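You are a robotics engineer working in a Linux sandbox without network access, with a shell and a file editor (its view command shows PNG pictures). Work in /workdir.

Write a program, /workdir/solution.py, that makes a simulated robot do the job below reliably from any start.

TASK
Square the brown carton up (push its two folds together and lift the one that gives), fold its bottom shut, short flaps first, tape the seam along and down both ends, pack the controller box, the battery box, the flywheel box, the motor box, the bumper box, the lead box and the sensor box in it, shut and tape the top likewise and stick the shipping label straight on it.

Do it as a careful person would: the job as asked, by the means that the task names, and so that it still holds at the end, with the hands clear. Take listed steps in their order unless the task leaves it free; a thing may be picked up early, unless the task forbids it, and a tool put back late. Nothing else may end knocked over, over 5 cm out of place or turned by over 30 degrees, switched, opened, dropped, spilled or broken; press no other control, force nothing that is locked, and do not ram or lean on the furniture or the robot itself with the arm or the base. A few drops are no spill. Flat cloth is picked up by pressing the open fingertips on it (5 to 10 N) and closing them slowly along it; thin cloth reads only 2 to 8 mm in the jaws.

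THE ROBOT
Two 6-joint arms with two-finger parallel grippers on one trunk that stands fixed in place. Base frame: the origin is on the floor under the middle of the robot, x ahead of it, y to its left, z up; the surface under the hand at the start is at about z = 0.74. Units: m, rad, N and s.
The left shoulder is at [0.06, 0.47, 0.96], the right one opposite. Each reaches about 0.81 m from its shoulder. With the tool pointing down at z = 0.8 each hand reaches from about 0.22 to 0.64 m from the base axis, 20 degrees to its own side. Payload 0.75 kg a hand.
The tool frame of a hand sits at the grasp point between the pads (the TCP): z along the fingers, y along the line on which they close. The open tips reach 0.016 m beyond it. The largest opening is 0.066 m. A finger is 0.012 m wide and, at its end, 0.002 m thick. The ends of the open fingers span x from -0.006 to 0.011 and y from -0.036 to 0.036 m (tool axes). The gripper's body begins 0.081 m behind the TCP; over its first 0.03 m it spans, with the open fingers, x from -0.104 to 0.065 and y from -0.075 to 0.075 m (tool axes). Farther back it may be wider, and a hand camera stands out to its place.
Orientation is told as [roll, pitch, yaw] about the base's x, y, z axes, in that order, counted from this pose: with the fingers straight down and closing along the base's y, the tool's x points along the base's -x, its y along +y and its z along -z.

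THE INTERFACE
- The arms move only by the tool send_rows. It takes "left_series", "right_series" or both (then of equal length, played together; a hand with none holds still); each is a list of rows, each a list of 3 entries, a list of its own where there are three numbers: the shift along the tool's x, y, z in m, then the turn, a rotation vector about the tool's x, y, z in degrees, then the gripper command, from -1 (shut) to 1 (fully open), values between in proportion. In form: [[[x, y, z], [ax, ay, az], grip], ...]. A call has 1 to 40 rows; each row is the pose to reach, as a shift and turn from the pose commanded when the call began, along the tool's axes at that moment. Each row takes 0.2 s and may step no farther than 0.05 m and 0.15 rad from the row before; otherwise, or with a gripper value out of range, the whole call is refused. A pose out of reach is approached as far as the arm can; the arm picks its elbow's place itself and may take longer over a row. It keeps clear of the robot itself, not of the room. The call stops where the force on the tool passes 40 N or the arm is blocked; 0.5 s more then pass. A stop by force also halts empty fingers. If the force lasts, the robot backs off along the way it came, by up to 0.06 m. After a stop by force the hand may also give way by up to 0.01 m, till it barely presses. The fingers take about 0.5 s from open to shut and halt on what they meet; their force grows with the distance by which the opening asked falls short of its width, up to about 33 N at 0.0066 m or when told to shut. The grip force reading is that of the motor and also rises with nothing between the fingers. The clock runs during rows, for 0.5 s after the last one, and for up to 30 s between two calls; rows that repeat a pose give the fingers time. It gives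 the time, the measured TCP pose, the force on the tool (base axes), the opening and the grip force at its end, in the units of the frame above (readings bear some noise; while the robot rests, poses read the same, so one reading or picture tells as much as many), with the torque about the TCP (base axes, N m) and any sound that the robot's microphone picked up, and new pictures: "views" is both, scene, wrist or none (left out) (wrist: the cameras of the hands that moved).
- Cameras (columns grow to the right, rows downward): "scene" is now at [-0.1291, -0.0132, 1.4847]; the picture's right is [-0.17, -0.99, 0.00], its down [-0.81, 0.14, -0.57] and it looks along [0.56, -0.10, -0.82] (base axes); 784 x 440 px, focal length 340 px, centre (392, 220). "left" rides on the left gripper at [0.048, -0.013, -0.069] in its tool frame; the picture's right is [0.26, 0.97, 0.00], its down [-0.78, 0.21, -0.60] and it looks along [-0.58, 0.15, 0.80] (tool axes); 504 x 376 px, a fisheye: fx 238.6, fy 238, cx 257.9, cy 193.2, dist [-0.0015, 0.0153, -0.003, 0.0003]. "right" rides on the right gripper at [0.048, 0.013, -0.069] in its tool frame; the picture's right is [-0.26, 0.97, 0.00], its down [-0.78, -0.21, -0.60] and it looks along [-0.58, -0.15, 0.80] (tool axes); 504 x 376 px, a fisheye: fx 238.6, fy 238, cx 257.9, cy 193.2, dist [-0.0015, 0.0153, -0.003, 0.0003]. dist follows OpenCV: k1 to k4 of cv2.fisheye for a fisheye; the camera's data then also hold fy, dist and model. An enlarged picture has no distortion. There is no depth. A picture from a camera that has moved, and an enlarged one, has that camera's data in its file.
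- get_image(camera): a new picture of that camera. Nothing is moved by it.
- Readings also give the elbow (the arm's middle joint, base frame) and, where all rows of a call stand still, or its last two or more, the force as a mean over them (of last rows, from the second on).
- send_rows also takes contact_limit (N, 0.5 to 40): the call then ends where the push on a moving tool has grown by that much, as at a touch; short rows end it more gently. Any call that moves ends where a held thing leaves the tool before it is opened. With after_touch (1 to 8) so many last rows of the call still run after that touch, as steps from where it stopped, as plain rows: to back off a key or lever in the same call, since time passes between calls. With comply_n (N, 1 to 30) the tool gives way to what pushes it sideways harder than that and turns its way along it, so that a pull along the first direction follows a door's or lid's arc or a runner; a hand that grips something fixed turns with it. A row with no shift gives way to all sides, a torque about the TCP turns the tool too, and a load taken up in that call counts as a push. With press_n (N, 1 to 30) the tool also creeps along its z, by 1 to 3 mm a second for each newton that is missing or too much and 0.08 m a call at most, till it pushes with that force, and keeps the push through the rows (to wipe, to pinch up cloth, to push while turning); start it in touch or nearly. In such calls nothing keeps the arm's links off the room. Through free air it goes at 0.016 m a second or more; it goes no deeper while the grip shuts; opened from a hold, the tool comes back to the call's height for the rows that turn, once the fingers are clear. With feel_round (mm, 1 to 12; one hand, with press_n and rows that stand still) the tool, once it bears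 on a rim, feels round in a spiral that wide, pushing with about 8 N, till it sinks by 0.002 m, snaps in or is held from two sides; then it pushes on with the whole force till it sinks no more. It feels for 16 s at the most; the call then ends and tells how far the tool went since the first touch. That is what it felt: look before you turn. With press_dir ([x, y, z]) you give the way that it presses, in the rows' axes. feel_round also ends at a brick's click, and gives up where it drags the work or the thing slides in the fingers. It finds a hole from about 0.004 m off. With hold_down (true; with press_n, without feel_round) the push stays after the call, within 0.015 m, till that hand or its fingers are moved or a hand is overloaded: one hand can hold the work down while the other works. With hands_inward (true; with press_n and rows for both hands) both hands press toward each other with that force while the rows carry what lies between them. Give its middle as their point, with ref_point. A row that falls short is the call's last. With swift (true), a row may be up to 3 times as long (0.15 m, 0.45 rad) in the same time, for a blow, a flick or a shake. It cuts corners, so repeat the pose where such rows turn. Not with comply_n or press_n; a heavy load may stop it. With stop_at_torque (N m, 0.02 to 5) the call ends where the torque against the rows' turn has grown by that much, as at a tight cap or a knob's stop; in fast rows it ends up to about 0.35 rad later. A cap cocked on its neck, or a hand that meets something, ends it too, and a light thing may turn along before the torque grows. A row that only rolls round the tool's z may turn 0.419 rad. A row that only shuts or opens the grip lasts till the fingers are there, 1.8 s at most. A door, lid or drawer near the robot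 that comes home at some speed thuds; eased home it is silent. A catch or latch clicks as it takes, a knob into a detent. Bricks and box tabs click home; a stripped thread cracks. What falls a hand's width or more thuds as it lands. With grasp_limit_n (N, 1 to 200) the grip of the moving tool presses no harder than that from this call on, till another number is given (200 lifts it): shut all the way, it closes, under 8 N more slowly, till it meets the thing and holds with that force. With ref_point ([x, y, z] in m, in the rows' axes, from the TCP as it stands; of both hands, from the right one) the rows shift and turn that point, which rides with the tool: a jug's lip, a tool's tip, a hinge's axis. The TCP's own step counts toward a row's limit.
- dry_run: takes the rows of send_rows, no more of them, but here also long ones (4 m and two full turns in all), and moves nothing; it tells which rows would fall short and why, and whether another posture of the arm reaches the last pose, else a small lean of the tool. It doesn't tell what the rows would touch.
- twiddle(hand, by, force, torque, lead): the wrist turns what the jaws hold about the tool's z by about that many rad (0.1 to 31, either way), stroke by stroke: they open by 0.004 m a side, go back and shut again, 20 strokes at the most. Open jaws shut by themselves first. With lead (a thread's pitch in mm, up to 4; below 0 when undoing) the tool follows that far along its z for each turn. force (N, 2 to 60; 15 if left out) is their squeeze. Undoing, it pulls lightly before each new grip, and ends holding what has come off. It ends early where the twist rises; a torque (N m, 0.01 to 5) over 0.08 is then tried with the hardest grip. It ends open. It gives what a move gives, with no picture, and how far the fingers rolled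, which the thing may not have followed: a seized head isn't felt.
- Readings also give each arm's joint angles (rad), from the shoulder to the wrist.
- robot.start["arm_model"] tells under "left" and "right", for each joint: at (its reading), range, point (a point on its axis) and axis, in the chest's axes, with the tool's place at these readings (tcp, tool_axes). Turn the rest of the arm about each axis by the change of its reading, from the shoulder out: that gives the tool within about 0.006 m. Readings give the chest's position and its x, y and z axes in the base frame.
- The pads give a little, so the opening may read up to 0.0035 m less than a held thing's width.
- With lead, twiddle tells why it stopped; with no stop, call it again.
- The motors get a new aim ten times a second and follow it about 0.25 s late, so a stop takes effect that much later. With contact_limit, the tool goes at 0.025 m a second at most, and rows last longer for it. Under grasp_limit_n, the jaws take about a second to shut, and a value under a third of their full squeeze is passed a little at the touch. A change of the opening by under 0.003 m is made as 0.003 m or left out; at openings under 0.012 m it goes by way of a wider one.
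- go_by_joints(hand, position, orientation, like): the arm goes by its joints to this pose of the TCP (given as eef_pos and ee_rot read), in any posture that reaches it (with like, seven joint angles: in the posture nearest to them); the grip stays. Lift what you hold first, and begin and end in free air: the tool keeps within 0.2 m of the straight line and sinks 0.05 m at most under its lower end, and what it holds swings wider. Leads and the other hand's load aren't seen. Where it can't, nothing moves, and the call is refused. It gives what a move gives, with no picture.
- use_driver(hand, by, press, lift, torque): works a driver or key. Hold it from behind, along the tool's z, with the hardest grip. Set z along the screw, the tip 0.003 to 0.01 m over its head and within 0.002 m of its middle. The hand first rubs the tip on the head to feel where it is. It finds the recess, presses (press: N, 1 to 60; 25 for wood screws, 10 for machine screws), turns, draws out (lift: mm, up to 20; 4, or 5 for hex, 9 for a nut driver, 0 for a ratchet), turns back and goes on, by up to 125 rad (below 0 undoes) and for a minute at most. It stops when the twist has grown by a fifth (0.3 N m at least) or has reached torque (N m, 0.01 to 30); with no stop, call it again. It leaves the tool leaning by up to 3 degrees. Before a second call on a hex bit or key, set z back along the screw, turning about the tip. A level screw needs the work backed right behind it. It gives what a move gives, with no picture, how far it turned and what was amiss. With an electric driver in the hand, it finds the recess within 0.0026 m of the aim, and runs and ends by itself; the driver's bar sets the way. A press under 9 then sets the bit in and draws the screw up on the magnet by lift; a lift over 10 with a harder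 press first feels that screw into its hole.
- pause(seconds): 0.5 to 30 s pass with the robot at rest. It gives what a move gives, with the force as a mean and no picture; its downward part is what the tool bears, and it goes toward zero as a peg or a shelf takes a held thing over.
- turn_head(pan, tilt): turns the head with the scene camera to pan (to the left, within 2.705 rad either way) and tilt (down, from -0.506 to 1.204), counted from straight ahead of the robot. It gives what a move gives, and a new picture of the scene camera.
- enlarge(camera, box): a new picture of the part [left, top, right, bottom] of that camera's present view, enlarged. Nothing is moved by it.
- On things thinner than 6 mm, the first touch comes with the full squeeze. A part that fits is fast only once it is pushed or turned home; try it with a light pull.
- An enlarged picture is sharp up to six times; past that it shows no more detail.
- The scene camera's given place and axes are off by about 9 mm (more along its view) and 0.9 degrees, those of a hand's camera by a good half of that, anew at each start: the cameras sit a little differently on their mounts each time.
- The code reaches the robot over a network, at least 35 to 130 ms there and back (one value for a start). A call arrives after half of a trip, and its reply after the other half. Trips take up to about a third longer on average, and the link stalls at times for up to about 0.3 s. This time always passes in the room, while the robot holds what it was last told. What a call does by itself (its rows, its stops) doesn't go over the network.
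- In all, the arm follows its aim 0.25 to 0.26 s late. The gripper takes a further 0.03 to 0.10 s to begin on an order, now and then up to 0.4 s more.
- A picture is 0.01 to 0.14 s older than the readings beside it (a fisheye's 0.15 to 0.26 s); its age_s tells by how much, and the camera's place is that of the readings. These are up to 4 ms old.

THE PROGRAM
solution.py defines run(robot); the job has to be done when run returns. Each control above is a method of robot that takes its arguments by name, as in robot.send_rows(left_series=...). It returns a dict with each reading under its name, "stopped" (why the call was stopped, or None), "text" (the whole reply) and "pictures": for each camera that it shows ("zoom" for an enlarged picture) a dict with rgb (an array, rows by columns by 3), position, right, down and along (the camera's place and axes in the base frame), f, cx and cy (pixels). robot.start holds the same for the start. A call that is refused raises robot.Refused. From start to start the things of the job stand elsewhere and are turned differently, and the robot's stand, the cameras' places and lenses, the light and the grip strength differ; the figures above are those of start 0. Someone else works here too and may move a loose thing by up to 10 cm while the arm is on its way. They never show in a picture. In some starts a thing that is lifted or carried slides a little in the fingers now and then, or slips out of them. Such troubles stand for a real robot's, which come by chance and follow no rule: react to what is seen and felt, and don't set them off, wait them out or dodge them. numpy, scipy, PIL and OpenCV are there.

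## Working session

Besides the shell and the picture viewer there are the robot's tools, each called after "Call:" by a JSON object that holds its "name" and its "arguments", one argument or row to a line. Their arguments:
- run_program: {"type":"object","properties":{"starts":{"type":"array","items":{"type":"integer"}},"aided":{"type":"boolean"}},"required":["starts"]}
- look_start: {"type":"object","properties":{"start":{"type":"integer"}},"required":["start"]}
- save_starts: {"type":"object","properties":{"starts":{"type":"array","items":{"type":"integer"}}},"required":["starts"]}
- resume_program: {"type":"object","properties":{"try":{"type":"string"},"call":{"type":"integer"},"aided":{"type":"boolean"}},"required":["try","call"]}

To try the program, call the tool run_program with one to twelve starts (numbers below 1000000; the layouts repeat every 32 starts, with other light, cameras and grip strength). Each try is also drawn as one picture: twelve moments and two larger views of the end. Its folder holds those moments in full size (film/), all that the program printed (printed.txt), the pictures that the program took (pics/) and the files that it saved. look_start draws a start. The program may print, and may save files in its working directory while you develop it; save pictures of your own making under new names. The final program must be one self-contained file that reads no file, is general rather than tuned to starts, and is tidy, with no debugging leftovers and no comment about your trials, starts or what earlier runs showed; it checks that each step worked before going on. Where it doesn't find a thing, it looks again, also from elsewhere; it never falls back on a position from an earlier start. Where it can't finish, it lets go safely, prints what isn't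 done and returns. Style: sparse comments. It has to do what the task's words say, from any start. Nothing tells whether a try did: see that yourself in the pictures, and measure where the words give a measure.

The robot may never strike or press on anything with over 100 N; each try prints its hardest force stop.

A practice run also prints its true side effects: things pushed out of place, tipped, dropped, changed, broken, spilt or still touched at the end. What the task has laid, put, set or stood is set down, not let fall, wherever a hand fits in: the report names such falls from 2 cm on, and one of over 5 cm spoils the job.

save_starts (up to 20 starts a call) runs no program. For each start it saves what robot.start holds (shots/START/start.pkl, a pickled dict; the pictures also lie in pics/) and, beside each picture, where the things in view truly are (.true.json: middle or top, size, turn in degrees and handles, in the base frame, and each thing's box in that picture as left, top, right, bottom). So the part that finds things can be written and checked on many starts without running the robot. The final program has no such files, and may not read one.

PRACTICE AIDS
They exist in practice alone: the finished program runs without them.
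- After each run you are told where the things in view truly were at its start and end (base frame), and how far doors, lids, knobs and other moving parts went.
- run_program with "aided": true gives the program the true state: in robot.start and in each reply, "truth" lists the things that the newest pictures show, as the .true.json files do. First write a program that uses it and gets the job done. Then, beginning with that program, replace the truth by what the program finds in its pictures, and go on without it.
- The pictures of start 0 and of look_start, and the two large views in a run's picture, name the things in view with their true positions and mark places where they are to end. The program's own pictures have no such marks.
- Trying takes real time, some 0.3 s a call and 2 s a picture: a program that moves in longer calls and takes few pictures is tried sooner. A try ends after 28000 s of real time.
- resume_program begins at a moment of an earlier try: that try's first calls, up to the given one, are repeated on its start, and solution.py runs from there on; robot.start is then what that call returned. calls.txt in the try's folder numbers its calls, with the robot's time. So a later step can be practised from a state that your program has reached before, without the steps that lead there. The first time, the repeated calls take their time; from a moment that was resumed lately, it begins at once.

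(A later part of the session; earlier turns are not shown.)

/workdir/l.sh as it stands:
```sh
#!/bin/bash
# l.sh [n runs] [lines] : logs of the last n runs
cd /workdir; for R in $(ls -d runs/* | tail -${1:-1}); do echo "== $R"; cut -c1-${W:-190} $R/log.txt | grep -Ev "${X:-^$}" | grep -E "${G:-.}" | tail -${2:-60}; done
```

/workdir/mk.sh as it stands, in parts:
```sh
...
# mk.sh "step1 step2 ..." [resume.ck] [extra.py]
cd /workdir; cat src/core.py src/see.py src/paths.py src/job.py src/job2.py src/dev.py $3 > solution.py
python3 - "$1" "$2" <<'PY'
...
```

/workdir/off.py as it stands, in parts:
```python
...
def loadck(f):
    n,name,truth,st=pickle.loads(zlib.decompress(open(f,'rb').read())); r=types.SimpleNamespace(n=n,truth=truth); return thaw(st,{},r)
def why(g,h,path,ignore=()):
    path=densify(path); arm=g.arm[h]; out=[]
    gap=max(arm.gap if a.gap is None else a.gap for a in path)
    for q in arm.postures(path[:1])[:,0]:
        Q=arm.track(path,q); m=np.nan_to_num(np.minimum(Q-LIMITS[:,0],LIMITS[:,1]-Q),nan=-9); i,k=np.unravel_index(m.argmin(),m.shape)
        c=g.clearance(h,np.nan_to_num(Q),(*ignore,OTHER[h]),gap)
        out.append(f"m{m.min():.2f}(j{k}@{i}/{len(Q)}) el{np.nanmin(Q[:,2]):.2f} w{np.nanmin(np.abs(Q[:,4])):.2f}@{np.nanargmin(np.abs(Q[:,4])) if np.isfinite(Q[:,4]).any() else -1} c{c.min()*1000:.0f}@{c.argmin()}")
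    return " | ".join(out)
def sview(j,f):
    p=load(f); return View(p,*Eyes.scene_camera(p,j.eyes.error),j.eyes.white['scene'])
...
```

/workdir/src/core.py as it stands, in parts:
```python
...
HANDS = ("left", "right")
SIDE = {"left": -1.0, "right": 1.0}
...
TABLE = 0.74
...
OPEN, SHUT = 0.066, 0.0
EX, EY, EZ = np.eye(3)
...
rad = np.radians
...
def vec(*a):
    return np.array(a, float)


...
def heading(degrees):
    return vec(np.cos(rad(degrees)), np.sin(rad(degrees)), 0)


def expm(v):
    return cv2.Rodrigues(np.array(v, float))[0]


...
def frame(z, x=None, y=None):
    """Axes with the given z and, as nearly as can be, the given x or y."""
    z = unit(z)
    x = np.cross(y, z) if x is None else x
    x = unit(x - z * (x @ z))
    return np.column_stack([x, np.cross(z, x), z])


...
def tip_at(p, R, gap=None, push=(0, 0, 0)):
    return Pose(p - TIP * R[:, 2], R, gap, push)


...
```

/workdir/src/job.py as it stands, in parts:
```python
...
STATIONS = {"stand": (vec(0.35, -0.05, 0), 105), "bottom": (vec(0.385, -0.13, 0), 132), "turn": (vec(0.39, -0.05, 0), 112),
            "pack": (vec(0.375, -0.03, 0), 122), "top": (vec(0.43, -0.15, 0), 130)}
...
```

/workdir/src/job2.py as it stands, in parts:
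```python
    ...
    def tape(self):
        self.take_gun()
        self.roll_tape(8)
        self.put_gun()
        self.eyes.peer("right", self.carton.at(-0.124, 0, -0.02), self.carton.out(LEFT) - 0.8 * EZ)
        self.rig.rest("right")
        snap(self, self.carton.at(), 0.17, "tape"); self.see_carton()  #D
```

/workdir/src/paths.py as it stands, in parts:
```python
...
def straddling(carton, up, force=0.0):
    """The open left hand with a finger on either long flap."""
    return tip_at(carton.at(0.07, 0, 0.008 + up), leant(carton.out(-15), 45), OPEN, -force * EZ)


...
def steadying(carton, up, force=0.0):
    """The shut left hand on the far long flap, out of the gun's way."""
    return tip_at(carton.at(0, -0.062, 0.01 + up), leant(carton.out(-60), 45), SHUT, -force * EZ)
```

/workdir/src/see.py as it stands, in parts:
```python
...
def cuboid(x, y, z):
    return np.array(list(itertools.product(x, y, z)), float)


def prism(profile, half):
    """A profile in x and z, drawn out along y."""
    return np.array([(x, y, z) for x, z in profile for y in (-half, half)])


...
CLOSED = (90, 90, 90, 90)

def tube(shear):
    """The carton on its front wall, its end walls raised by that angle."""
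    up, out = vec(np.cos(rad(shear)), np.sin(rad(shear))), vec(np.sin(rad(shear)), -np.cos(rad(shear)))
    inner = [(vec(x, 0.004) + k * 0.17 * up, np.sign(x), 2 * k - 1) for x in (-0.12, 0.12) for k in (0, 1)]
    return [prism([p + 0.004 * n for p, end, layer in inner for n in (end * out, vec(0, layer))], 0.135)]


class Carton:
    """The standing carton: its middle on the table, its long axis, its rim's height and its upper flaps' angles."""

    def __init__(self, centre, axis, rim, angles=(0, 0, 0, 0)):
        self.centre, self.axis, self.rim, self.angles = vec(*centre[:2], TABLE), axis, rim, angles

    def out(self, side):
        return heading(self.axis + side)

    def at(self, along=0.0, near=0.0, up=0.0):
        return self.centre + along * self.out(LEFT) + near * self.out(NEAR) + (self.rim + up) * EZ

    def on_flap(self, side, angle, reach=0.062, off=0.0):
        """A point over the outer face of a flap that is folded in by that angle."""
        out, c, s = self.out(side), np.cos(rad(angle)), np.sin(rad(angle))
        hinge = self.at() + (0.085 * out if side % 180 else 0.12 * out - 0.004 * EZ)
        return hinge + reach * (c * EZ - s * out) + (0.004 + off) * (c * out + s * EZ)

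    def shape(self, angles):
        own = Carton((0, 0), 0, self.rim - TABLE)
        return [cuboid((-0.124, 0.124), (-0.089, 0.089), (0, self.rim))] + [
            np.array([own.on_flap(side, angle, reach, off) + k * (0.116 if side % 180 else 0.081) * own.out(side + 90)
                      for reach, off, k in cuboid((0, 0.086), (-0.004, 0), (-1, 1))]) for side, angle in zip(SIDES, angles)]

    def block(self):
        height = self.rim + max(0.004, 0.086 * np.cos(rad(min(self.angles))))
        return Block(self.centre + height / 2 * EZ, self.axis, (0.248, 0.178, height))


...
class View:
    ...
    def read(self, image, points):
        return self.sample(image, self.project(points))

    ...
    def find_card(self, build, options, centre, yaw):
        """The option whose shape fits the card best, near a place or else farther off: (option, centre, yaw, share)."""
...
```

View /workdir/pics/m.png

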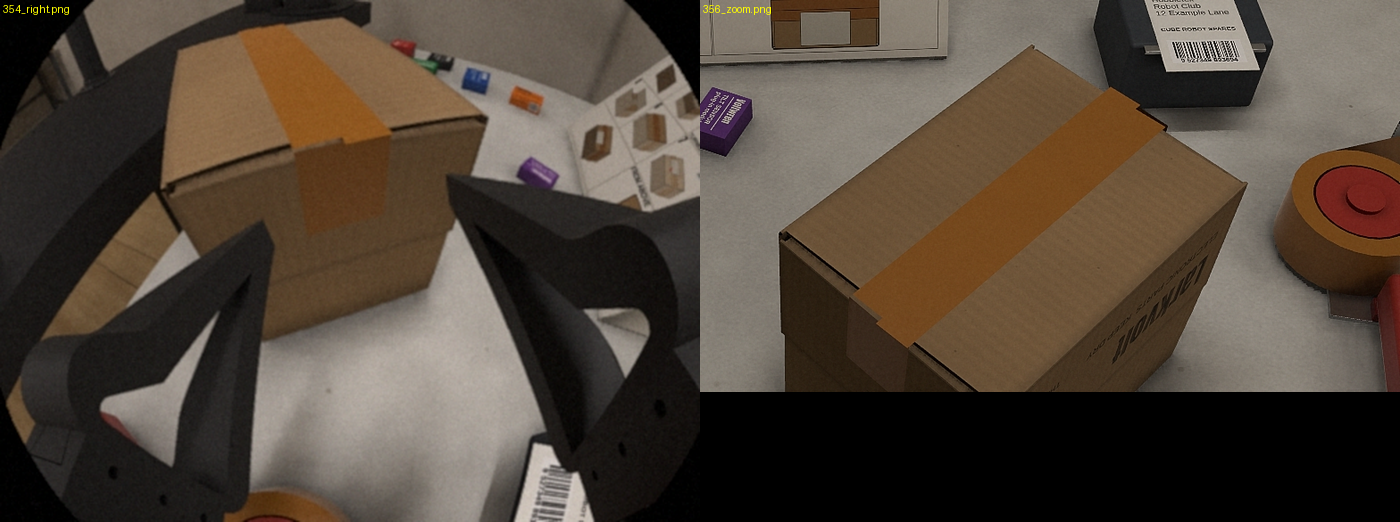

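```bash
cd /workdir
python3 - <<'E'
s=open('src/see.py').read()
a=s.index("def tube(shear)"); b=s.index("class Carton")
s=s[:a]+'''def section(notch, shear=90):
    """The outline of the four walls, or of the narrower flaps, with the end walls at that angle."""
    up, out = heading(shear)[:2], heading(shear - 90)[:2]
    return [p for i in (-1, 1) for k in (-1, 1) for p in (vec(i * (0.12 - notch), k * 0.004) + k * 0.085 * up,
                                                          vec(i * 0.12, 0) + k * (0.085 - notch) * up + i * 0.004 * out)]


def tube(shear):
    """The carton on its front wall, its end walls raised by that angle."""
    middle = vec(0, 0.004) + 0.085 * heading(shear)[:2]
    return [prism(section(0, shear) + middle, 0.0485), prism(section(0.004, shear) + middle, 0.135)]


'''+s[b:]
s=s.replace("(0.085 * out if side % 180 else 0.12 * out - 0.004 * EZ)","(0.087 * out if side % 180 else 0.122 * out - 0.004 * EZ)").replace("(0.004 + off) * (c * out","(0.002 + off) * (c * out")
s=s.replace('''        return [cuboid((-0.124, 0.124), (-0.089, 0.089), (0, self.rim))] + [
''','''        parts = ((0.004, (0, self.rim)), (0, (self.rim - 0.099, self.rim - 0.002)))
        return [np.array([(*p, z) for p in section(notch) for z in heights]) for notch, heights in parts] + [
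''')
open('src/see.py','w').write(s)
s=open('src/paths.py').read()
s=s.replace("carton.at(0.07, 0, 0.008 + up)","carton.at(0.07, 0, 0.007 + up)").replace("carton.at(0, -0.062, 0.01 + up)","carton.at(0, -0.062, 0.009 + up)")
s+='''

def turning_over(h, carton, middle, goal, way, pitch, flip):
    """The open fingertips of both hands on the end walls: approach, squeeze and turn, and leaving."""
    def pose(at, axis, height, turn, off=0.0, force=9.0):
        inward = SIDE[h] * heading(axis)
        spin = expm(heading(axis) * rad(turn * way))
        dip = rad(pitch * np.cos(rad(turn)))
        R = frame(inward * np.cos(dip) - spin @ EZ * np.sin(dip), y=flip * spin @ heading(axis + 90))
        return tip_at(vec(*at[:2], TABLE + height) - inward * (0.127 + off), R, OPEN, inward * force)

    def under_way(a, b, shares, height, turn):
        return [pose(a.centre + k * (b.centre - a.centre), a.axis + k * (b.axis - a.axis), height, turn) for k in shares]

    start, end = (carton.centre, carton.axis), (goal.centre, goal.axis)
    grip = 0.125
    return ([pose(*start, grip + 0.03, 0, 0.05, 0), pose(*start, grip, 0, 0.02, 0)],
            [pose(*start, grip, 0, 0, 0), pose(*start, grip, 0)],
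            under_way(carton, middle, (0, 0.5, 1), 0.175, 0)
            + [pose(middle.centre, middle.axis, 0.175, turn) for turn in range(15, 181, 15)]
            + under_way(middle, goal, (0.5, 1), 0.11, 180) + [pose(*end, 0.191 - grip - 0.003, 180)],
            [pose(*end, 0.191 - grip, 180, 0.02, 0), pose(*end, 0.23 - grip, 180, 0.06, 0)])
'''
open('src/paths.py','w').write(s)
E
python3 - <<'E'
exec(open('off.py').read())
j=loadck('runs/065_start0/tape.ck'); g=j.rig
v=sview(j,'runs/065_start0/pics/357_zoom.png'); r=v.find_card(j.carton.shape,[CLOSED],j.carton.centre,j.carton.axis); print(r)
v=sview(j,'runs/061_start0/pics/268_zoom.png'); r=v.find_card(j.carton.shape,[(87,0,88,0)],j.carton.centre,j.carton.axis); print(r,'true .377 -.132 132')
v=sview(j,'runs/061_start0/pics/223_zoom.png'); r=v.find_card(tube,range(81,100,2),vec(.4,-.11,TABLE),-95); print(r,'true .395 -.114 -95 90.9')
for way in (1,-1):
  for pitch in (25,35,45):
    for h in HANDS:
      for flip in (1,-1):
        P=sum(turning_over(h,j.carton,Carton(*STATIONS['turn'],0),Carton(*STATIONS['pack'],0),way,pitch,flip),[]); w=why(g,h,P,('carton',))
        if pitch==35 or 'm0' in w: print(way,pitch,h,flip,w)
E
```

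```text
((90, 90, 90, 90), array([ 0.383, -0.132,  0.74 ]), np.float64(135.8266583430014), np.float64(0.7816999261517932))
((87, 0, 88, 0), array([ 0.382, -0.132,  0.74 ]), np.float64(133.47584110568303), np.float64(0.8152796843524588)) true .377 -.132 132
(93, array([ 0.4  , -0.119,  0.74 ]), np.float64(-95.43903521411268), np.float64(0.8592260611746478)) true .395 -.114 -95 90.9
1 35 left 1 m-1.39(j3@14/50) el1.82 w0.16@10 c-7@3 | m-4.20(j5@40/50) el1.82 w0.12@10 c-7@3
1 35 left -1 m-4.20(j5@40/50) el1.82 w0.16@10 c-25@49 | m-1.06(j5@40/50) el1.82 w0.12@10 c-25@49
1 35 right 1 m0.13(j1@0/48) el0.57 w1.18@34 c29@44 | m-1.22(j5@38/48) el0.57 w1.16@34 c29@44
1 35 right -1 m-1.22(j5@38/48) el0.57 w1.18@34 c34@2 | m-0.20(j4@0/48) el0.57 w1.16@34 c34@2
1 45 right 1 m0.26(j1@0/50) el0.73 w1.02@36 c55@0 | m-1.35(j5@40/50) el0.73 w1.00@36 c55@0
-1 35 left 1 m-1.39(j3@38/50) el1.82 w0.16@10 c-7@3 | m-1.06(j5@12/50) el1.82 w0.12@10 c-7@3
-1 35 left -1 m-1.39(j3@38/50) el1.82 w0.16@10 c-25@49 | m-0.05(j5@47/50) el1.82 w0.12@10 c-25@49
-1 35 right 1 m-2.26(j5@45/48) el0.57 w1.18@14 c29@44 | m-0.20(j4@0/48) el0.57 w1.16@14 c29@44
-1 35 right -1 m0.13(j1@0/48) el0.57 w1.18@14 c34@2 | m-2.26(j5@45/48) el0.57 w1.16@14 c34@2
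-1 45 right -1 m0.26(j1@0/50) el0.73 w1.02@14 c55@0 | m-2.17(j5@47/50) el0.73 w1.00@14 c55@0
```

```bash
cd /workdir && ls && wc -l src/* && cat mk.sh && cat src/core.py
```

```text
exp
fake.py
l.sh
mk.sh
mont.py
off.py
old
pics
plan1.py
runs
shots
show.sh
solution.py
src
start0
tools.py
  126 src/base0.py
  528 src/core.py
  119 src/dev.py
  263 src/job.py
  312 src/job2.py
  147 src/paths.py
  404 src/see.py
 1899 total
#!/bin/bash
# mk.sh "step1 step2 ..." [resume.ck] [extra.py]
cd /workdir; cat src/core.py src/see.py src/paths.py src/job.py src/job2.py src/dev.py $3 > solution.py
python3 - "$1" "$2" <<'PY'
import sys,pickle,zlib
f=open('solution.py','a'); f.write('\ndef run(robot): dev_run(robot, %r)\n'%sys.argv[1].split())
if sys.argv[2]:
    b=open(sys.argv[2],'rb').read(); f.write('STATE = %r\n'%b); print('resume',sys.argv[2].split('/')[1],'at call',pickle.loads(zlib.decompress(b))[0])
PY
python3 -m pyflakes solution.py 2>/dev/null | grep -i undefined; python3 -c "compile(open('solution.py').read(),'s','exec')"
"""Erects a flat carton, tapes its bottom, packs seven boxes in it, tapes its top and labels it."""
import itertools

import cv2
import numpy as np
from scipy.ndimage import map_coordinates
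from scipy.optimize import least_squares
from scipy.spatial.transform import Rotation

HANDS = ("left", "right")
SIDE = {"left": -1.0, "right": 1.0}
OTHER = {"left": "right", "right": "left"}
TABLE = 0.74
TIP = 0.016
OPEN, SHUT = 0.066, 0.0
EX, EY, EZ = np.eye(3)
DOWN = np.diag([-1.0, 1.0, -1.0])
LIMITS = np.array([[-3.054, 3.054], [-1.815, 1.2217], [0.035, 3.106],
                   [-3.054, 3.054], [-1.832, 2.199], [-3.054, 3.054]])
COMPLIANCE = np.array([0.005, 0.0055, 0.004, 0.008, 0.005, 0.03])
REST = np.array([-0.3, -0.36, 1.9, 0.0, 1.4, 0.0])
CORNERS = np.array(list(itertools.product((-1.0, 1.0), repeat=3)))
rad = np.radians


class Failed(Exception):
    pass


# ------------------------------------------------------------------ geometry

def vec(*a):
    return np.array(a, float)


def norm(v):
    return np.linalg.norm(v, axis=-1)


def unit(v):
    return v / norm(v)[..., None]


def wrap(a, period=2 * np.pi):
    return (a + period / 2) % period - period / 2


def heading(degrees):
    return vec(np.cos(rad(degrees)), np.sin(rad(degrees)), 0)


def expm(v):
    return cv2.Rodrigues(np.array(v, float))[0]


def logm(R):
    return Rotation.from_matrix(R).as_rotvec()


def about(axis):
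    K = np.cross(np.eye(3), axis)

    def turn(a):
        a = np.asarray(a)[..., None, None]
        return np.eye(3) + np.sin(a) * K + (1 - np.cos(a)) * (K @ K)
    return turn


rot_x, rot_y, rot_z = about(EX), about(EY), about(EZ)


def frame(z, x=None, y=None):
    """Axes with the given z and, as nearly as can be, the given x or y."""
    z = unit(z)
    x = np.cross(y, z) if x is None else x
    x = unit(x - z * (x @ z))
    return np.column_stack([x, np.cross(z, x), z])


def camera_axes(picture):
    return np.column_stack([picture["right"], picture["down"], picture["along"]])


def leaning(toward, degrees):
    """Finger direction of a hand whose wrist leans from the vertical toward a level direction."""
    return -EZ * np.cos(rad(degrees)) - toward * np.sin(rad(degrees))


class Pose:
    """A pose of the TCP, with the opening asked for and the force that the hand is to exert."""

    def __init__(self, p, R, gap=None, push=(0, 0, 0)):
        self.p, self.R, self.gap, self.push = p, R, gap, np.array(push, float)

    def moved(self, shift=0.0, gap=None, push=(0, 0, 0)):
        return Pose(self.p + shift, self.R, self.gap if gap is None else gap, push)

    @property
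    def tip(self):
        return self.p + TIP * self.R[:, 2]


def tip_at(p, R, gap=None, push=(0, 0, 0)):
    return Pose(p - TIP * R[:, 2], R, gap, push)


class Block:
    """An upright cuboid; yaw is in degrees."""

    def __init__(self, centre, yaw, size):
        self.centre, self.yaw, self.size = np.array(centre, float), yaw, np.array(size, float)
        self.R = rot_z(rad(yaw))

    @property
    def top(self):
        return self.centre[2] + self.size[2] / 2

    def corners(self):
        return self.centre + (CORNERS * self.size / 2) @ self.R.T

    def gap(self, other):
        """The clear width between two footprints, along the best of their sides' directions."""
        axes = np.hstack([self.R[:, :2], other.R[:, :2]])
        spans = sum(b.size[:2] / 2 @ np.abs(b.R[:, :2].T @ axes) for b in (self, other))
        return (np.abs((self.centre - other.centre) @ axes) - spans).max()

    def distance(self, points):
        d = np.abs((points - self.centre) @ self.R) - self.size / 2
        return norm(np.maximum(d, 0)) + np.minimum(d.max(-1), 0)


# ------------------------------------------------------------------ kinematics

def shoulder(h):
    return vec(0.06, -0.47 * SIDE[h], 0.96)


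def fk(h, q):
    """TCP, tool axes, elbow and wrist centre at the joint angles q (one set or many)."""
    q, s = np.moveaxis(q, -1, 0), SIDE[h]
    A = rot_z(s * q[0])
    elbow = shoulder(h) + A @ rot_y(q[1]) @ vec(0.06, 0, 0.3)
    B = A @ rot_y(q[1] + q[2])
    wrist = elbow + 0.3 * B[..., 2]
    R = B @ rot_z(s * q[3]) @ rot_y(q[4]) @ rot_z(s * q[5])
    return wrist + 0.1997 * R[..., 2], R, elbow, wrist


def ik(h, p, R):
    """Both wrist postures for one pose or many; NaN where the arm is too short."""
    s = SIDE[h]
    d = p - 0.1997 * R[..., 2] - shoulder(h)
    upper, fore, crank = np.hypot(0.06, 0.3), 0.3, np.arctan(0.2)
    c = (norm(d) ** 2 - upper ** 2 - fore ** 2) / (2 * upper * fore)
    bend, turn = np.arccos(np.where(np.abs(c) < 1, c, np.nan)), np.arctan2(d[..., 1], d[..., 0])
    lean = (np.arctan2(norm(d[..., :2]), d[..., 2]) - crank
            - np.arctan2(fore * np.sin(bend), upper + fore * np.cos(bend)))
    M = rot_y(-lean - bend - crank) @ rot_z(-turn) @ R
    a, b = np.arctan2(M[..., 1, 2], M[..., 0, 2]), np.arccos(np.clip(M[..., 2, 2], -1, 1))
    g = np.arctan2(M[..., 2, 1], -M[..., 2, 0])
    arm = (s * turn, lean, bend + crank)
    return np.array([np.stack([*arm, s * a, b, s * g], -1),
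                     np.stack([*arm, wrap(s * a + np.pi), -b, wrap(s * g + np.pi)], -1)])


def margin(q):
    return np.nan_to_num(np.minimum(q - LIMITS[:, 0], LIMITS[:, 1] - q).min(-1), nan=-9.0)


def jacobian(h, q):
    p, R, elbow, wrist = fk(h, q)
    s = SIDE[h]
    pitch = rot_z(s * q[0]) @ EY
    fore = unit(wrist - elbow)
    axes = np.array([s * EZ, pitch, pitch, s * fore, expm(fore * s * q[3]) @ pitch, s * R[:, 2]])
    points = np.array([shoulder(h), shoulder(h), elbow, wrist, wrist, wrist])
    return np.hstack([np.cross(axes, p - points), axes]).T


def hand_balls(gap):
    """Balls (x, y, z, radius) in the tool frame that cover the hand."""
    fingers = [(0.002, s * (gap / 2 + y), z, r) for y, z, r in
               ((-0.001, 0.009, 0.007), (0.001, -0.008, 0.011), (0.003, -0.028, 0.017), (0.006, -0.052, 0.023)) for s in (-1, 1)]
    rail = [(0, y, -0.09, 0.025) for y in np.linspace(-0.056, 0.056, 5)]
    cameras = [(-0.087, 0, -0.108, 0.034), (-0.05, 0, -0.11, 0.028), (0.055, 0, -0.079, 0.013)]
    return np.array(fingers + rail + cameras + [(0, 0, z, 0.036) for z in (-0.13, -0.165, -0.2)])


def steps_between(a, b, shift, turn):
    angle = np.arccos(np.clip((np.trace(a.R.T @ b.R) - 1) / 2, -1, 1))
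    return int(max(1, np.ceil(norm(a.p - b.p) / shift), np.ceil(angle / turn)))


def between(a, b, n):
    spin = logm(a.R.T @ b.R)
    gap = a.gap if b.gap is None else b.gap
    return [Pose(a.p + (b.p - a.p) * t, a.R @ expm(spin * t), gap if a.gap is None else a.gap + (gap - a.gap) * t,
                 a.push + (b.push - a.push) * t) for t in np.arange(1, n + 1) / n]


def densify(path, shift=0.03, turn=0.15):
    out = path[:1]
    for pose in path[1:]:
        out = out + between(out[-1], pose, steps_between(out[-1], pose, shift, turn))
    return out


class Arm:
    """One arm: its calibration, what it holds, and the model of its soft joints."""

    def __init__(self, name, q, picture):
        self.name = name
        p, R = fk(name, q)[:2]
        self.eye = (picture["position"] - p) @ R, R.T @ camera_axes(picture)
        self.offset, self.base, self.mount = np.zeros(6), np.zeros(3), np.zeros(6)
        self.gap = OPEN
        self.carry()
        self.lose(q)

    def carry(self, balls=(), weight=0.0, balance=(0, 0, 0), point=(0, 0, TIP)):
        """What the hand holds, and the point that pushes, in the tool frame."""
        self.load, self.weight = np.reshape(balls, (-1, 4)), weight
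        self.balance, self.point = np.array(balance, float), np.array(point, float)

    def lose(self, q):
        self.want, self.sent, self.eased = q.copy(), q.copy(), q.copy()
        self.way, self.trim, self.push = np.zeros(6), np.zeros(6), np.zeros(3)
        self.anchored = False

    def pose(self, q):
        p, R = fk(self.name, q + self.offset)[:2]
        return Pose(p + self.base, R, self.gap, self.push)

    def postures(self, path):
        return ik(self.name, np.array([a.p for a in path]) - self.base, np.array([a.R for a in path])) - self.offset

    def track(self, path, q):
        """Joint angles along the poses, going on from q."""
        out = []
        for pair in self.postures(path).swapaxes(0, 1):
            change = wrap(pair - q)
            q = q + change[np.argmin(np.abs(change).sum(1))]
            out.append(q)
        return np.array(out)

    def balls(self, Q, gap=None):
        p, R, elbow, wrist = fk(self.name, Q + self.offset)
        hand = np.vstack([hand_balls(self.gap if gap is None else gap), self.load])
        links = [elbow + (wrist - elbow) * t for t in (0.85, 0.65, 0.45, 0.25, 0.0)]
        centres = np.concatenate([p[:, None] + hand[:, :3] @ R.swapaxes(1, 2), np.stack(links, 1)], 1)
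        return centres + self.base, np.r_[hand[:, 3], [0.04] * 5]

    def command(self, q, push):
        self.want, self.push = q.copy(), push
        p, R, elbow, wrist = fk(self.name, q)
        lift = self.weight * EZ
        wrench = np.r_[push + lift, np.cross(R @ self.point, push) + np.cross(R @ self.balance, lift)]
        if wrench.any():
            q = q + COMPLIANCE * (wrench @ jacobian(self.name, q))
        self.way = np.clip(self.way + (q - self.eased) / 0.004, -1, 1)
        self.eased = q
        reach = (np.array([elbow, wrist, wrist + 0.08 * R[:, 2]]) - shoulder(self.name)) @ rot_z(SIDE[self.name] * q[0])[:, 0]
        torque = 9.81 * reach @ vec(0.93, 0.45, 0.8)
        friction = vec(0.0035, 0.004 + 0.002 * abs(torque), 0.009, 0.007, 0.0045, 0.005)
        sag = vec(0, 0.0033 * torque, 0.004, 0, 0.001, 0)
        return np.clip(q + friction * self.way - sag + self.trim, LIMITS[:, 0] + 0.004, LIMITS[:, 1] - 0.004)


# ------------------------------------------------------------------ motion

class Rig:
    """Moves the arms in calibrated coordinates, round the things that it knows of."""

    def __init__(self, robot):
        self.robot = robot
        self.last = robot.start
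        self.arm = {h: Arm(h, self.joints(h), robot.start["pictures"][h]) for h in HANDS}
        self.things = {"deck": Block((-0.31, 0, 0.42), 0, (1, 1.6, 0.835)), "mast": Block((-0.17, 0, 1.2), 0, (0.16, 0.2, 0.8))}
        self.heard = ""
        self.random = np.random.default_rng(0)

    def joints(self, h):
        return np.array(self.last[h + "_joint angles"], float)[[0, 1, 3, 4, 5, 6]]

    def pose(self, h):
        return self.arm[h].pose(self.joints(h))

    def aim(self, h):
        return self.arm[h].pose(self.arm[h].want)

    def lag(self, h):
        return self.aim(h).tip - self.pose(h).tip

    def width(self, h):
        return self.last[h + "_grip_width"]

    def force(self, h):
        return np.array(self.last[h + "_force"], float)

    def pause(self, seconds):
        self.last = self.robot.pause(seconds=seconds)

    def play(self, tracks, **options):
        """Sends each hand's list of (joint angles, opening, push) as rows; False if the robot stopped short."""
        rows = {h: [] for h in tracks}
        before = {h: self.arm[h].sent for h in tracks}
        for step in zip(*tracks.values()):
            after = {h: self.arm[h].command(q, push) for h, (q, _, push) in zip(tracks, step)}
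            n = max(self.rows_needed(h, before[h], after[h], 0.045, 0.135, 1) for h in tracks)
            for h, (_, gap, _) in zip(tracks, step):
                rows[h] += [(q, gap) for q in np.linspace(before[h], after[h], n + 1)[1:]]
            before = after
        for i in range(0, len(rows[next(iter(rows))]), 40):
            series = {}
            for h in tracks:
                arm, part = self.arm[h], rows[h][i:i + 40]
                p0, R0 = fk(h, arm.sent)[:2]
                p, R = fk(h, np.array([q for q, _ in part]))[:2]
                series[h + "_series"] = [[a.tolist(), b.tolist(), float(np.clip(2 * gap / OPEN - 1, -1, 1))] for a, b, (_, gap)
                                         in zip((p - p0) @ R0, np.degrees(logm(R0.T @ R)), part)]
                arm.sent, arm.gap = part[-1]
            self.last = self.robot.send_rows(**series, **options)
            self.heard += self.last["text"]
            astray = any(np.abs(self.joints(h) - self.arm[h].sent).max() > 0.7 for h in tracks)
            if self.last["stopped"] or astray or "out of reach" in self.last["text"]:
                for h in tracks:
                    self.arm[h].lose(self.joints(h))
                return False
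        return True

    @staticmethod
    def rows_needed(h, qa, qb, shift, turn, samples=12):
        p, R = fk(h, np.linspace(qa, qb, samples + 1))[:2]
        angles = np.arccos(np.clip((np.einsum("nij,nij->n", R[1:], R[:-1]) - 1) / 2, -1, 1))
        return max(1, int(np.ceil(samples * max(norm(np.diff(p, axis=0)).max() / shift, angles.max() / turn))))

    def move(self, left=None, right=None, shift=0.02, turn=0.08, **options):
        """Straight lines through poses; lists for both hands are of equal length and run together."""
        paths = {h: w if isinstance(w, list) else [w] for h, w in zip(HANDS, (left, right)) if w is not None}
        dense = {h: [self.aim(h)] for h in paths}
        for leg in zip(*paths.values()):
            n = max(steps_between(dense[h][-1], to, shift, turn) for h, to in zip(paths, leg))
            for h, to in zip(paths, leg):
                dense[h] += between(dense[h][-1], to, n)
        tracks = {}
        for h, path in dense.items():
            Q = self.arm[h].track(path[1:], self.arm[h].want)
            if margin(Q).min() < -0.02:
                raise Failed(f"the {h} hand cannot reach {np.round(path[-1].p, 3)}")
            tracks[h] = [(q, a.gap, a.push) for q, a in zip(Q, path[1:])]
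        return self.play(tracks, **options)

    def grip(self, rows=1, **gaps):
        return self.play({h: [(self.arm[h].want, gap, self.arm[h].push)] * rows for h, gap in gaps.items()})

    def settle(self, *hands, within=0.0015, tries=3):
        """In free air: trims the commands until the readings are where they should be."""
        for _ in range(tries):
            off = [h for h in hands if norm(self.lag(h)) > within or norm(logm(self.pose(h).R.T @ self.aim(h).R)) > 0.015]
            if not off:
                return
            for h in off:
                arm = self.arm[h]
                error = arm.want - self.joints(h)
                back = (error * arm.way < 0) & (np.abs(error) > 0.002)
                arm.trim = np.clip(arm.trim + np.where(back, 0.0, error), -0.05, 0.05)
                arm.way = np.where(back, arm.way + np.sign(error) * 1.2, arm.way)
            self.grip(**{h: self.arm[h].gap for h in off})

    def clearance(self, h, Q, ignore=(), gap=None):
        """Least distance of the arm and its load from the table, the things and the other arm, for each posture."""
        centres, radii = self.arm[h].balls(Q, gap)
        height = centres[..., 2] - TABLE + 0.015 * (np.arange(len(radii)) < 4)
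        gaps = [height + ("table" in ignore)] + [b.distance(centres) for name, b in self.things.items() if name not in ignore]
        if OTHER[h] not in ignore:
            theirs, sizes = self.arm[OTHER[h]].balls(self.joints(OTHER[h])[None])
            gaps.append((norm(centres[:, :, None] - theirs[0]) - sizes).min(-1))
        column = shoulder(h) + (centres[:, -1] - shoulder(h)) * vec(-0.2, 0, 0.2, 0.4, 0.6)[:, None, None]
        own = (norm(centres[:, :-5] - column[:, :, None]) - radii[:-5]).min((0, 2)) - 0.07
        return np.minimum((np.min(gaps, 0) - radii).min(-1), own)

    def route(self, h, goal):
        start = self.arm[h].want
        ends = self.clearance(h, np.array([start, goal])) - 0.003

        def free(a, b):
            Q = np.linspace(a, b, int(np.abs((b - a) * vec(25, 25, 20, 8, 10, 6)).max()) + 3)
            need = np.minimum(ends[0] + 0.02 * norm(Q - start), ends[1] + 0.02 * norm(Q - goal))
            return (self.clearance(h, Q) > np.minimum(need, 0.02)).all()

        if free(start, goal):
            return [goal]
        out, back = [], []
        for spread in (0.15, 0.3, 0.5, 0.8):
            mix = np.clip(self.random.uniform(-0.3, 1.3, (80, 1)), 0, 1)
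            vias = start + (goal - start) * mix + self.random.normal(0, spread, (80, 6)) - spread * np.eye(6)[1]
            vias = vias[(margin(vias) > 0.1) & (self.clearance(h, vias) > 0.03)]
            for via in sorted(vias, key=lambda q: norm(q - start) + norm(q - goal))[:30]:
                reached, leads = free(start, via), free(via, goal)
                if reached and leads:
                    return [via, goal]
                out, back = out + [via] * int(reached), back + [via] * int(leads)
            for a, b in sorted(itertools.product(out, back), key=lambda ab: norm(ab[0] - ab[1]))[:20]:
                if free(a, b):
                    return [a, b, goal]
        raise Failed(f"no free way for the {h} arm")

    def jump(self, h, q):
        """The robot's own joint move: it passes the straight wrist, and leaves the command exactly known."""
        arm = self.arm[h]
        sent = arm.command(q, np.zeros(3))
        p, R = fk(h, sent)[:2]
        try:
            self.last = self.robot.go_by_joints(hand=h, position=p.tolist(), like=np.insert(sent, 2, 0).tolist(),
                                                orientation=Rotation.from_matrix(R @ DOWN).as_euler("xyz").tolist())
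        except self.robot.Refused:
            log("   jump", np.degrees(self.joints(h)).round(), np.degrees(q).round())  #D
            arm.lose(self.joints(h))
            return False
        if self.last["stopped"] or np.abs(self.joints(h) - sent).max() > 0.3:
            arm.lose(self.joints(h))
            return False
        arm.sent, arm.anchored = sent, True
        return True

    def swing(self, h, goal, pace):
        arm = self.arm[h]
        start = arm.want
        if start[4] * goal[4] < 0 or min(abs(start[4]), abs(goal[4])) < 0.2:
            n = self.rows_needed(h, start, goal, 0.25, 1.5)
            if all(self.jump(h, q) for q in np.linspace(start, goal, n + 1)[1:]):
                return True
            if self.last["stopped"]:
                return False
            start, pace = arm.want, 0.5
        n = self.rows_needed(h, start, goal, 0.034 * pace, 0.1 * pace) + 2
        ease = [t - np.sin(2 * np.pi * t) / (4 * np.pi) for t in np.arange(1, n + 1) / n]
        return self.play({h: [(start + (goal - start) * t, arm.gap, np.zeros(3)) for t in ease]})

    def swivel(self, h, goal):
        """Turns the wrist over to other joint angles, while the arm keeps the pushing point on a straight line."""
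        arm = self.arm[h]

        def point(q):
            p, R = fk(h, q + arm.offset)[:2]
            return p + R @ arm.point

        Q = np.linspace(arm.want, goal, 25)[1:]
        for q, target in zip(Q, np.linspace(point(arm.want), point(goal), 25)[1:]):
            q[:3] = least_squares(lambda x: point(np.r_[x, q[3:]]) - target, q[:3]).x
        log("swivel", (self.clearance(h, Q) * 1000).round()[::3])  #D
        return self.play({h: [(q, arm.gap, np.zeros(3)) for q in Q]})

    def travel(self, h, goal, pace=1.0):
        """Through free air to these joint angles."""
        arm = self.arm[h]
        for _ in range(4):
            arm.trim = np.zeros(6)
            if np.abs(goal - arm.want).max() < 1e-3 or all(self.swing(h, q, pace) for q in self.route(h, goal)):
                if not arm.anchored:
                    self.jump(h, goal)
                return
        raise Failed(f"the {h} arm is held up on its way")

    def rate(self, h, path, ignore=()):
        """How well the arm can follow a path (0: not at all), and the joint angles to begin it with."""
        arm, best = self.arm[h], (0.0, None)
        if not margin(arm.postures(path)).max(0).min() > 0.03:
            return best
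        path = densify(path)
        gap = max(arm.gap if a.gap is None else a.gap for a in path)
        for q in arm.postures(path[:1])[:, 0]:
            Q = arm.track(path, q)
            joints = min(margin(Q).min() - 0.03, Q[:, 2].min() - 0.4, 0.3)
            wrist = min(np.abs(Q[:, 4]).min() - 0.1, 0.9 - np.abs(np.diff(Q, axis=0)).max(initial=0), 0.3)
            room = min(20 * self.clearance(h, Q, ignore, gap).min(), 0.3) if joints > 0 and wrist > 0 else 0
            if room > 0:
                score = 1 + np.sqrt(0.3 * vec(joints, wrist, room)).sum() - 0.005 * np.abs(q - arm.want).sum()
                best = max(best, (score, q), key=lambda b: b[0])
        return best

    def ranked(self, h, build, options, cost=None, ignore=()):
        """(option, first joint angles) for the options whose paths the arm can follow, the best first."""
        rated = [(*self.rate(h, build(*option), ignore), option) for option in options]
        rated = [(score - (cost(*option) if cost else 0), option, q) for score, q, option in rated if score]
        return [(option, q) for _, option, q in sorted(rated, key=lambda r: -r[0])]

    def choose(self, h, build, options, cost=None, ignore=()):
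        found = self.ranked(h, build, options, cost, ignore)
        if not found:
            raise Failed(f"the {h} hand finds no posture for its work")
        return found[0]

    def agree(self, build, shared, own=((),), cost=None, ignore=()):
        """For each hand, the arguments of its path and its first joint angles: one shared option, and one of its own."""
        best, plans = 0.0, None
        for common in shared:
            rated = {}
            for h in HANDS:
                tried = [(*self.rate(h, build(h, *common, *option), (*ignore, OTHER[h])), (*common, *option)) for option in own]
                tried = [(score - (cost(*option) if cost else 0), option, q) for score, q, option in tried if score]
                if not tried:
                    break
                rated[h] = max(tried, key=lambda t: t[0])
            scores = [r[0] for r in rated.values()]
            if len(rated) == 2 and sum(scores) + min(scores) > best:
                best, plans = sum(scores) + min(scores), {h: r[1:] for h, r in rated.items()}
        if plans is None:
            raise Failed("the two hands find no posture for their work")
        log("agree", round(best / 3, 2), {h: p[0] for h, p in plans.items()})  #D
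        return {h: p[0] for h, p in plans.items()}, {h: p[1] for h, p in plans.items()}

    def both(self, build, **options):
        return self.move(build("left"), build("right"), **options)

    def enter(self, goals, gap):
        self.grip(**{h: gap for h in goals})
        for h in sorted(goals, key=lambda h: -self.clearance(h, goals[h][None])[0]):
            self.travel(h, goals[h])

    def withdraw(self, *hands, by=0.06):
        """Lets go of any push, and draws the hands back along their fingers and a little up."""
        paths = {h: [self.aim(h).moved(k * (0.3 * EZ - self.aim(h).R[:, 2])) for k in (0.0, by)] for h in hands}
        self.move(**paths, shift=0.012)

    def rest(self, *hands):
        for h in hands:
            self.travel(h, REST)
```

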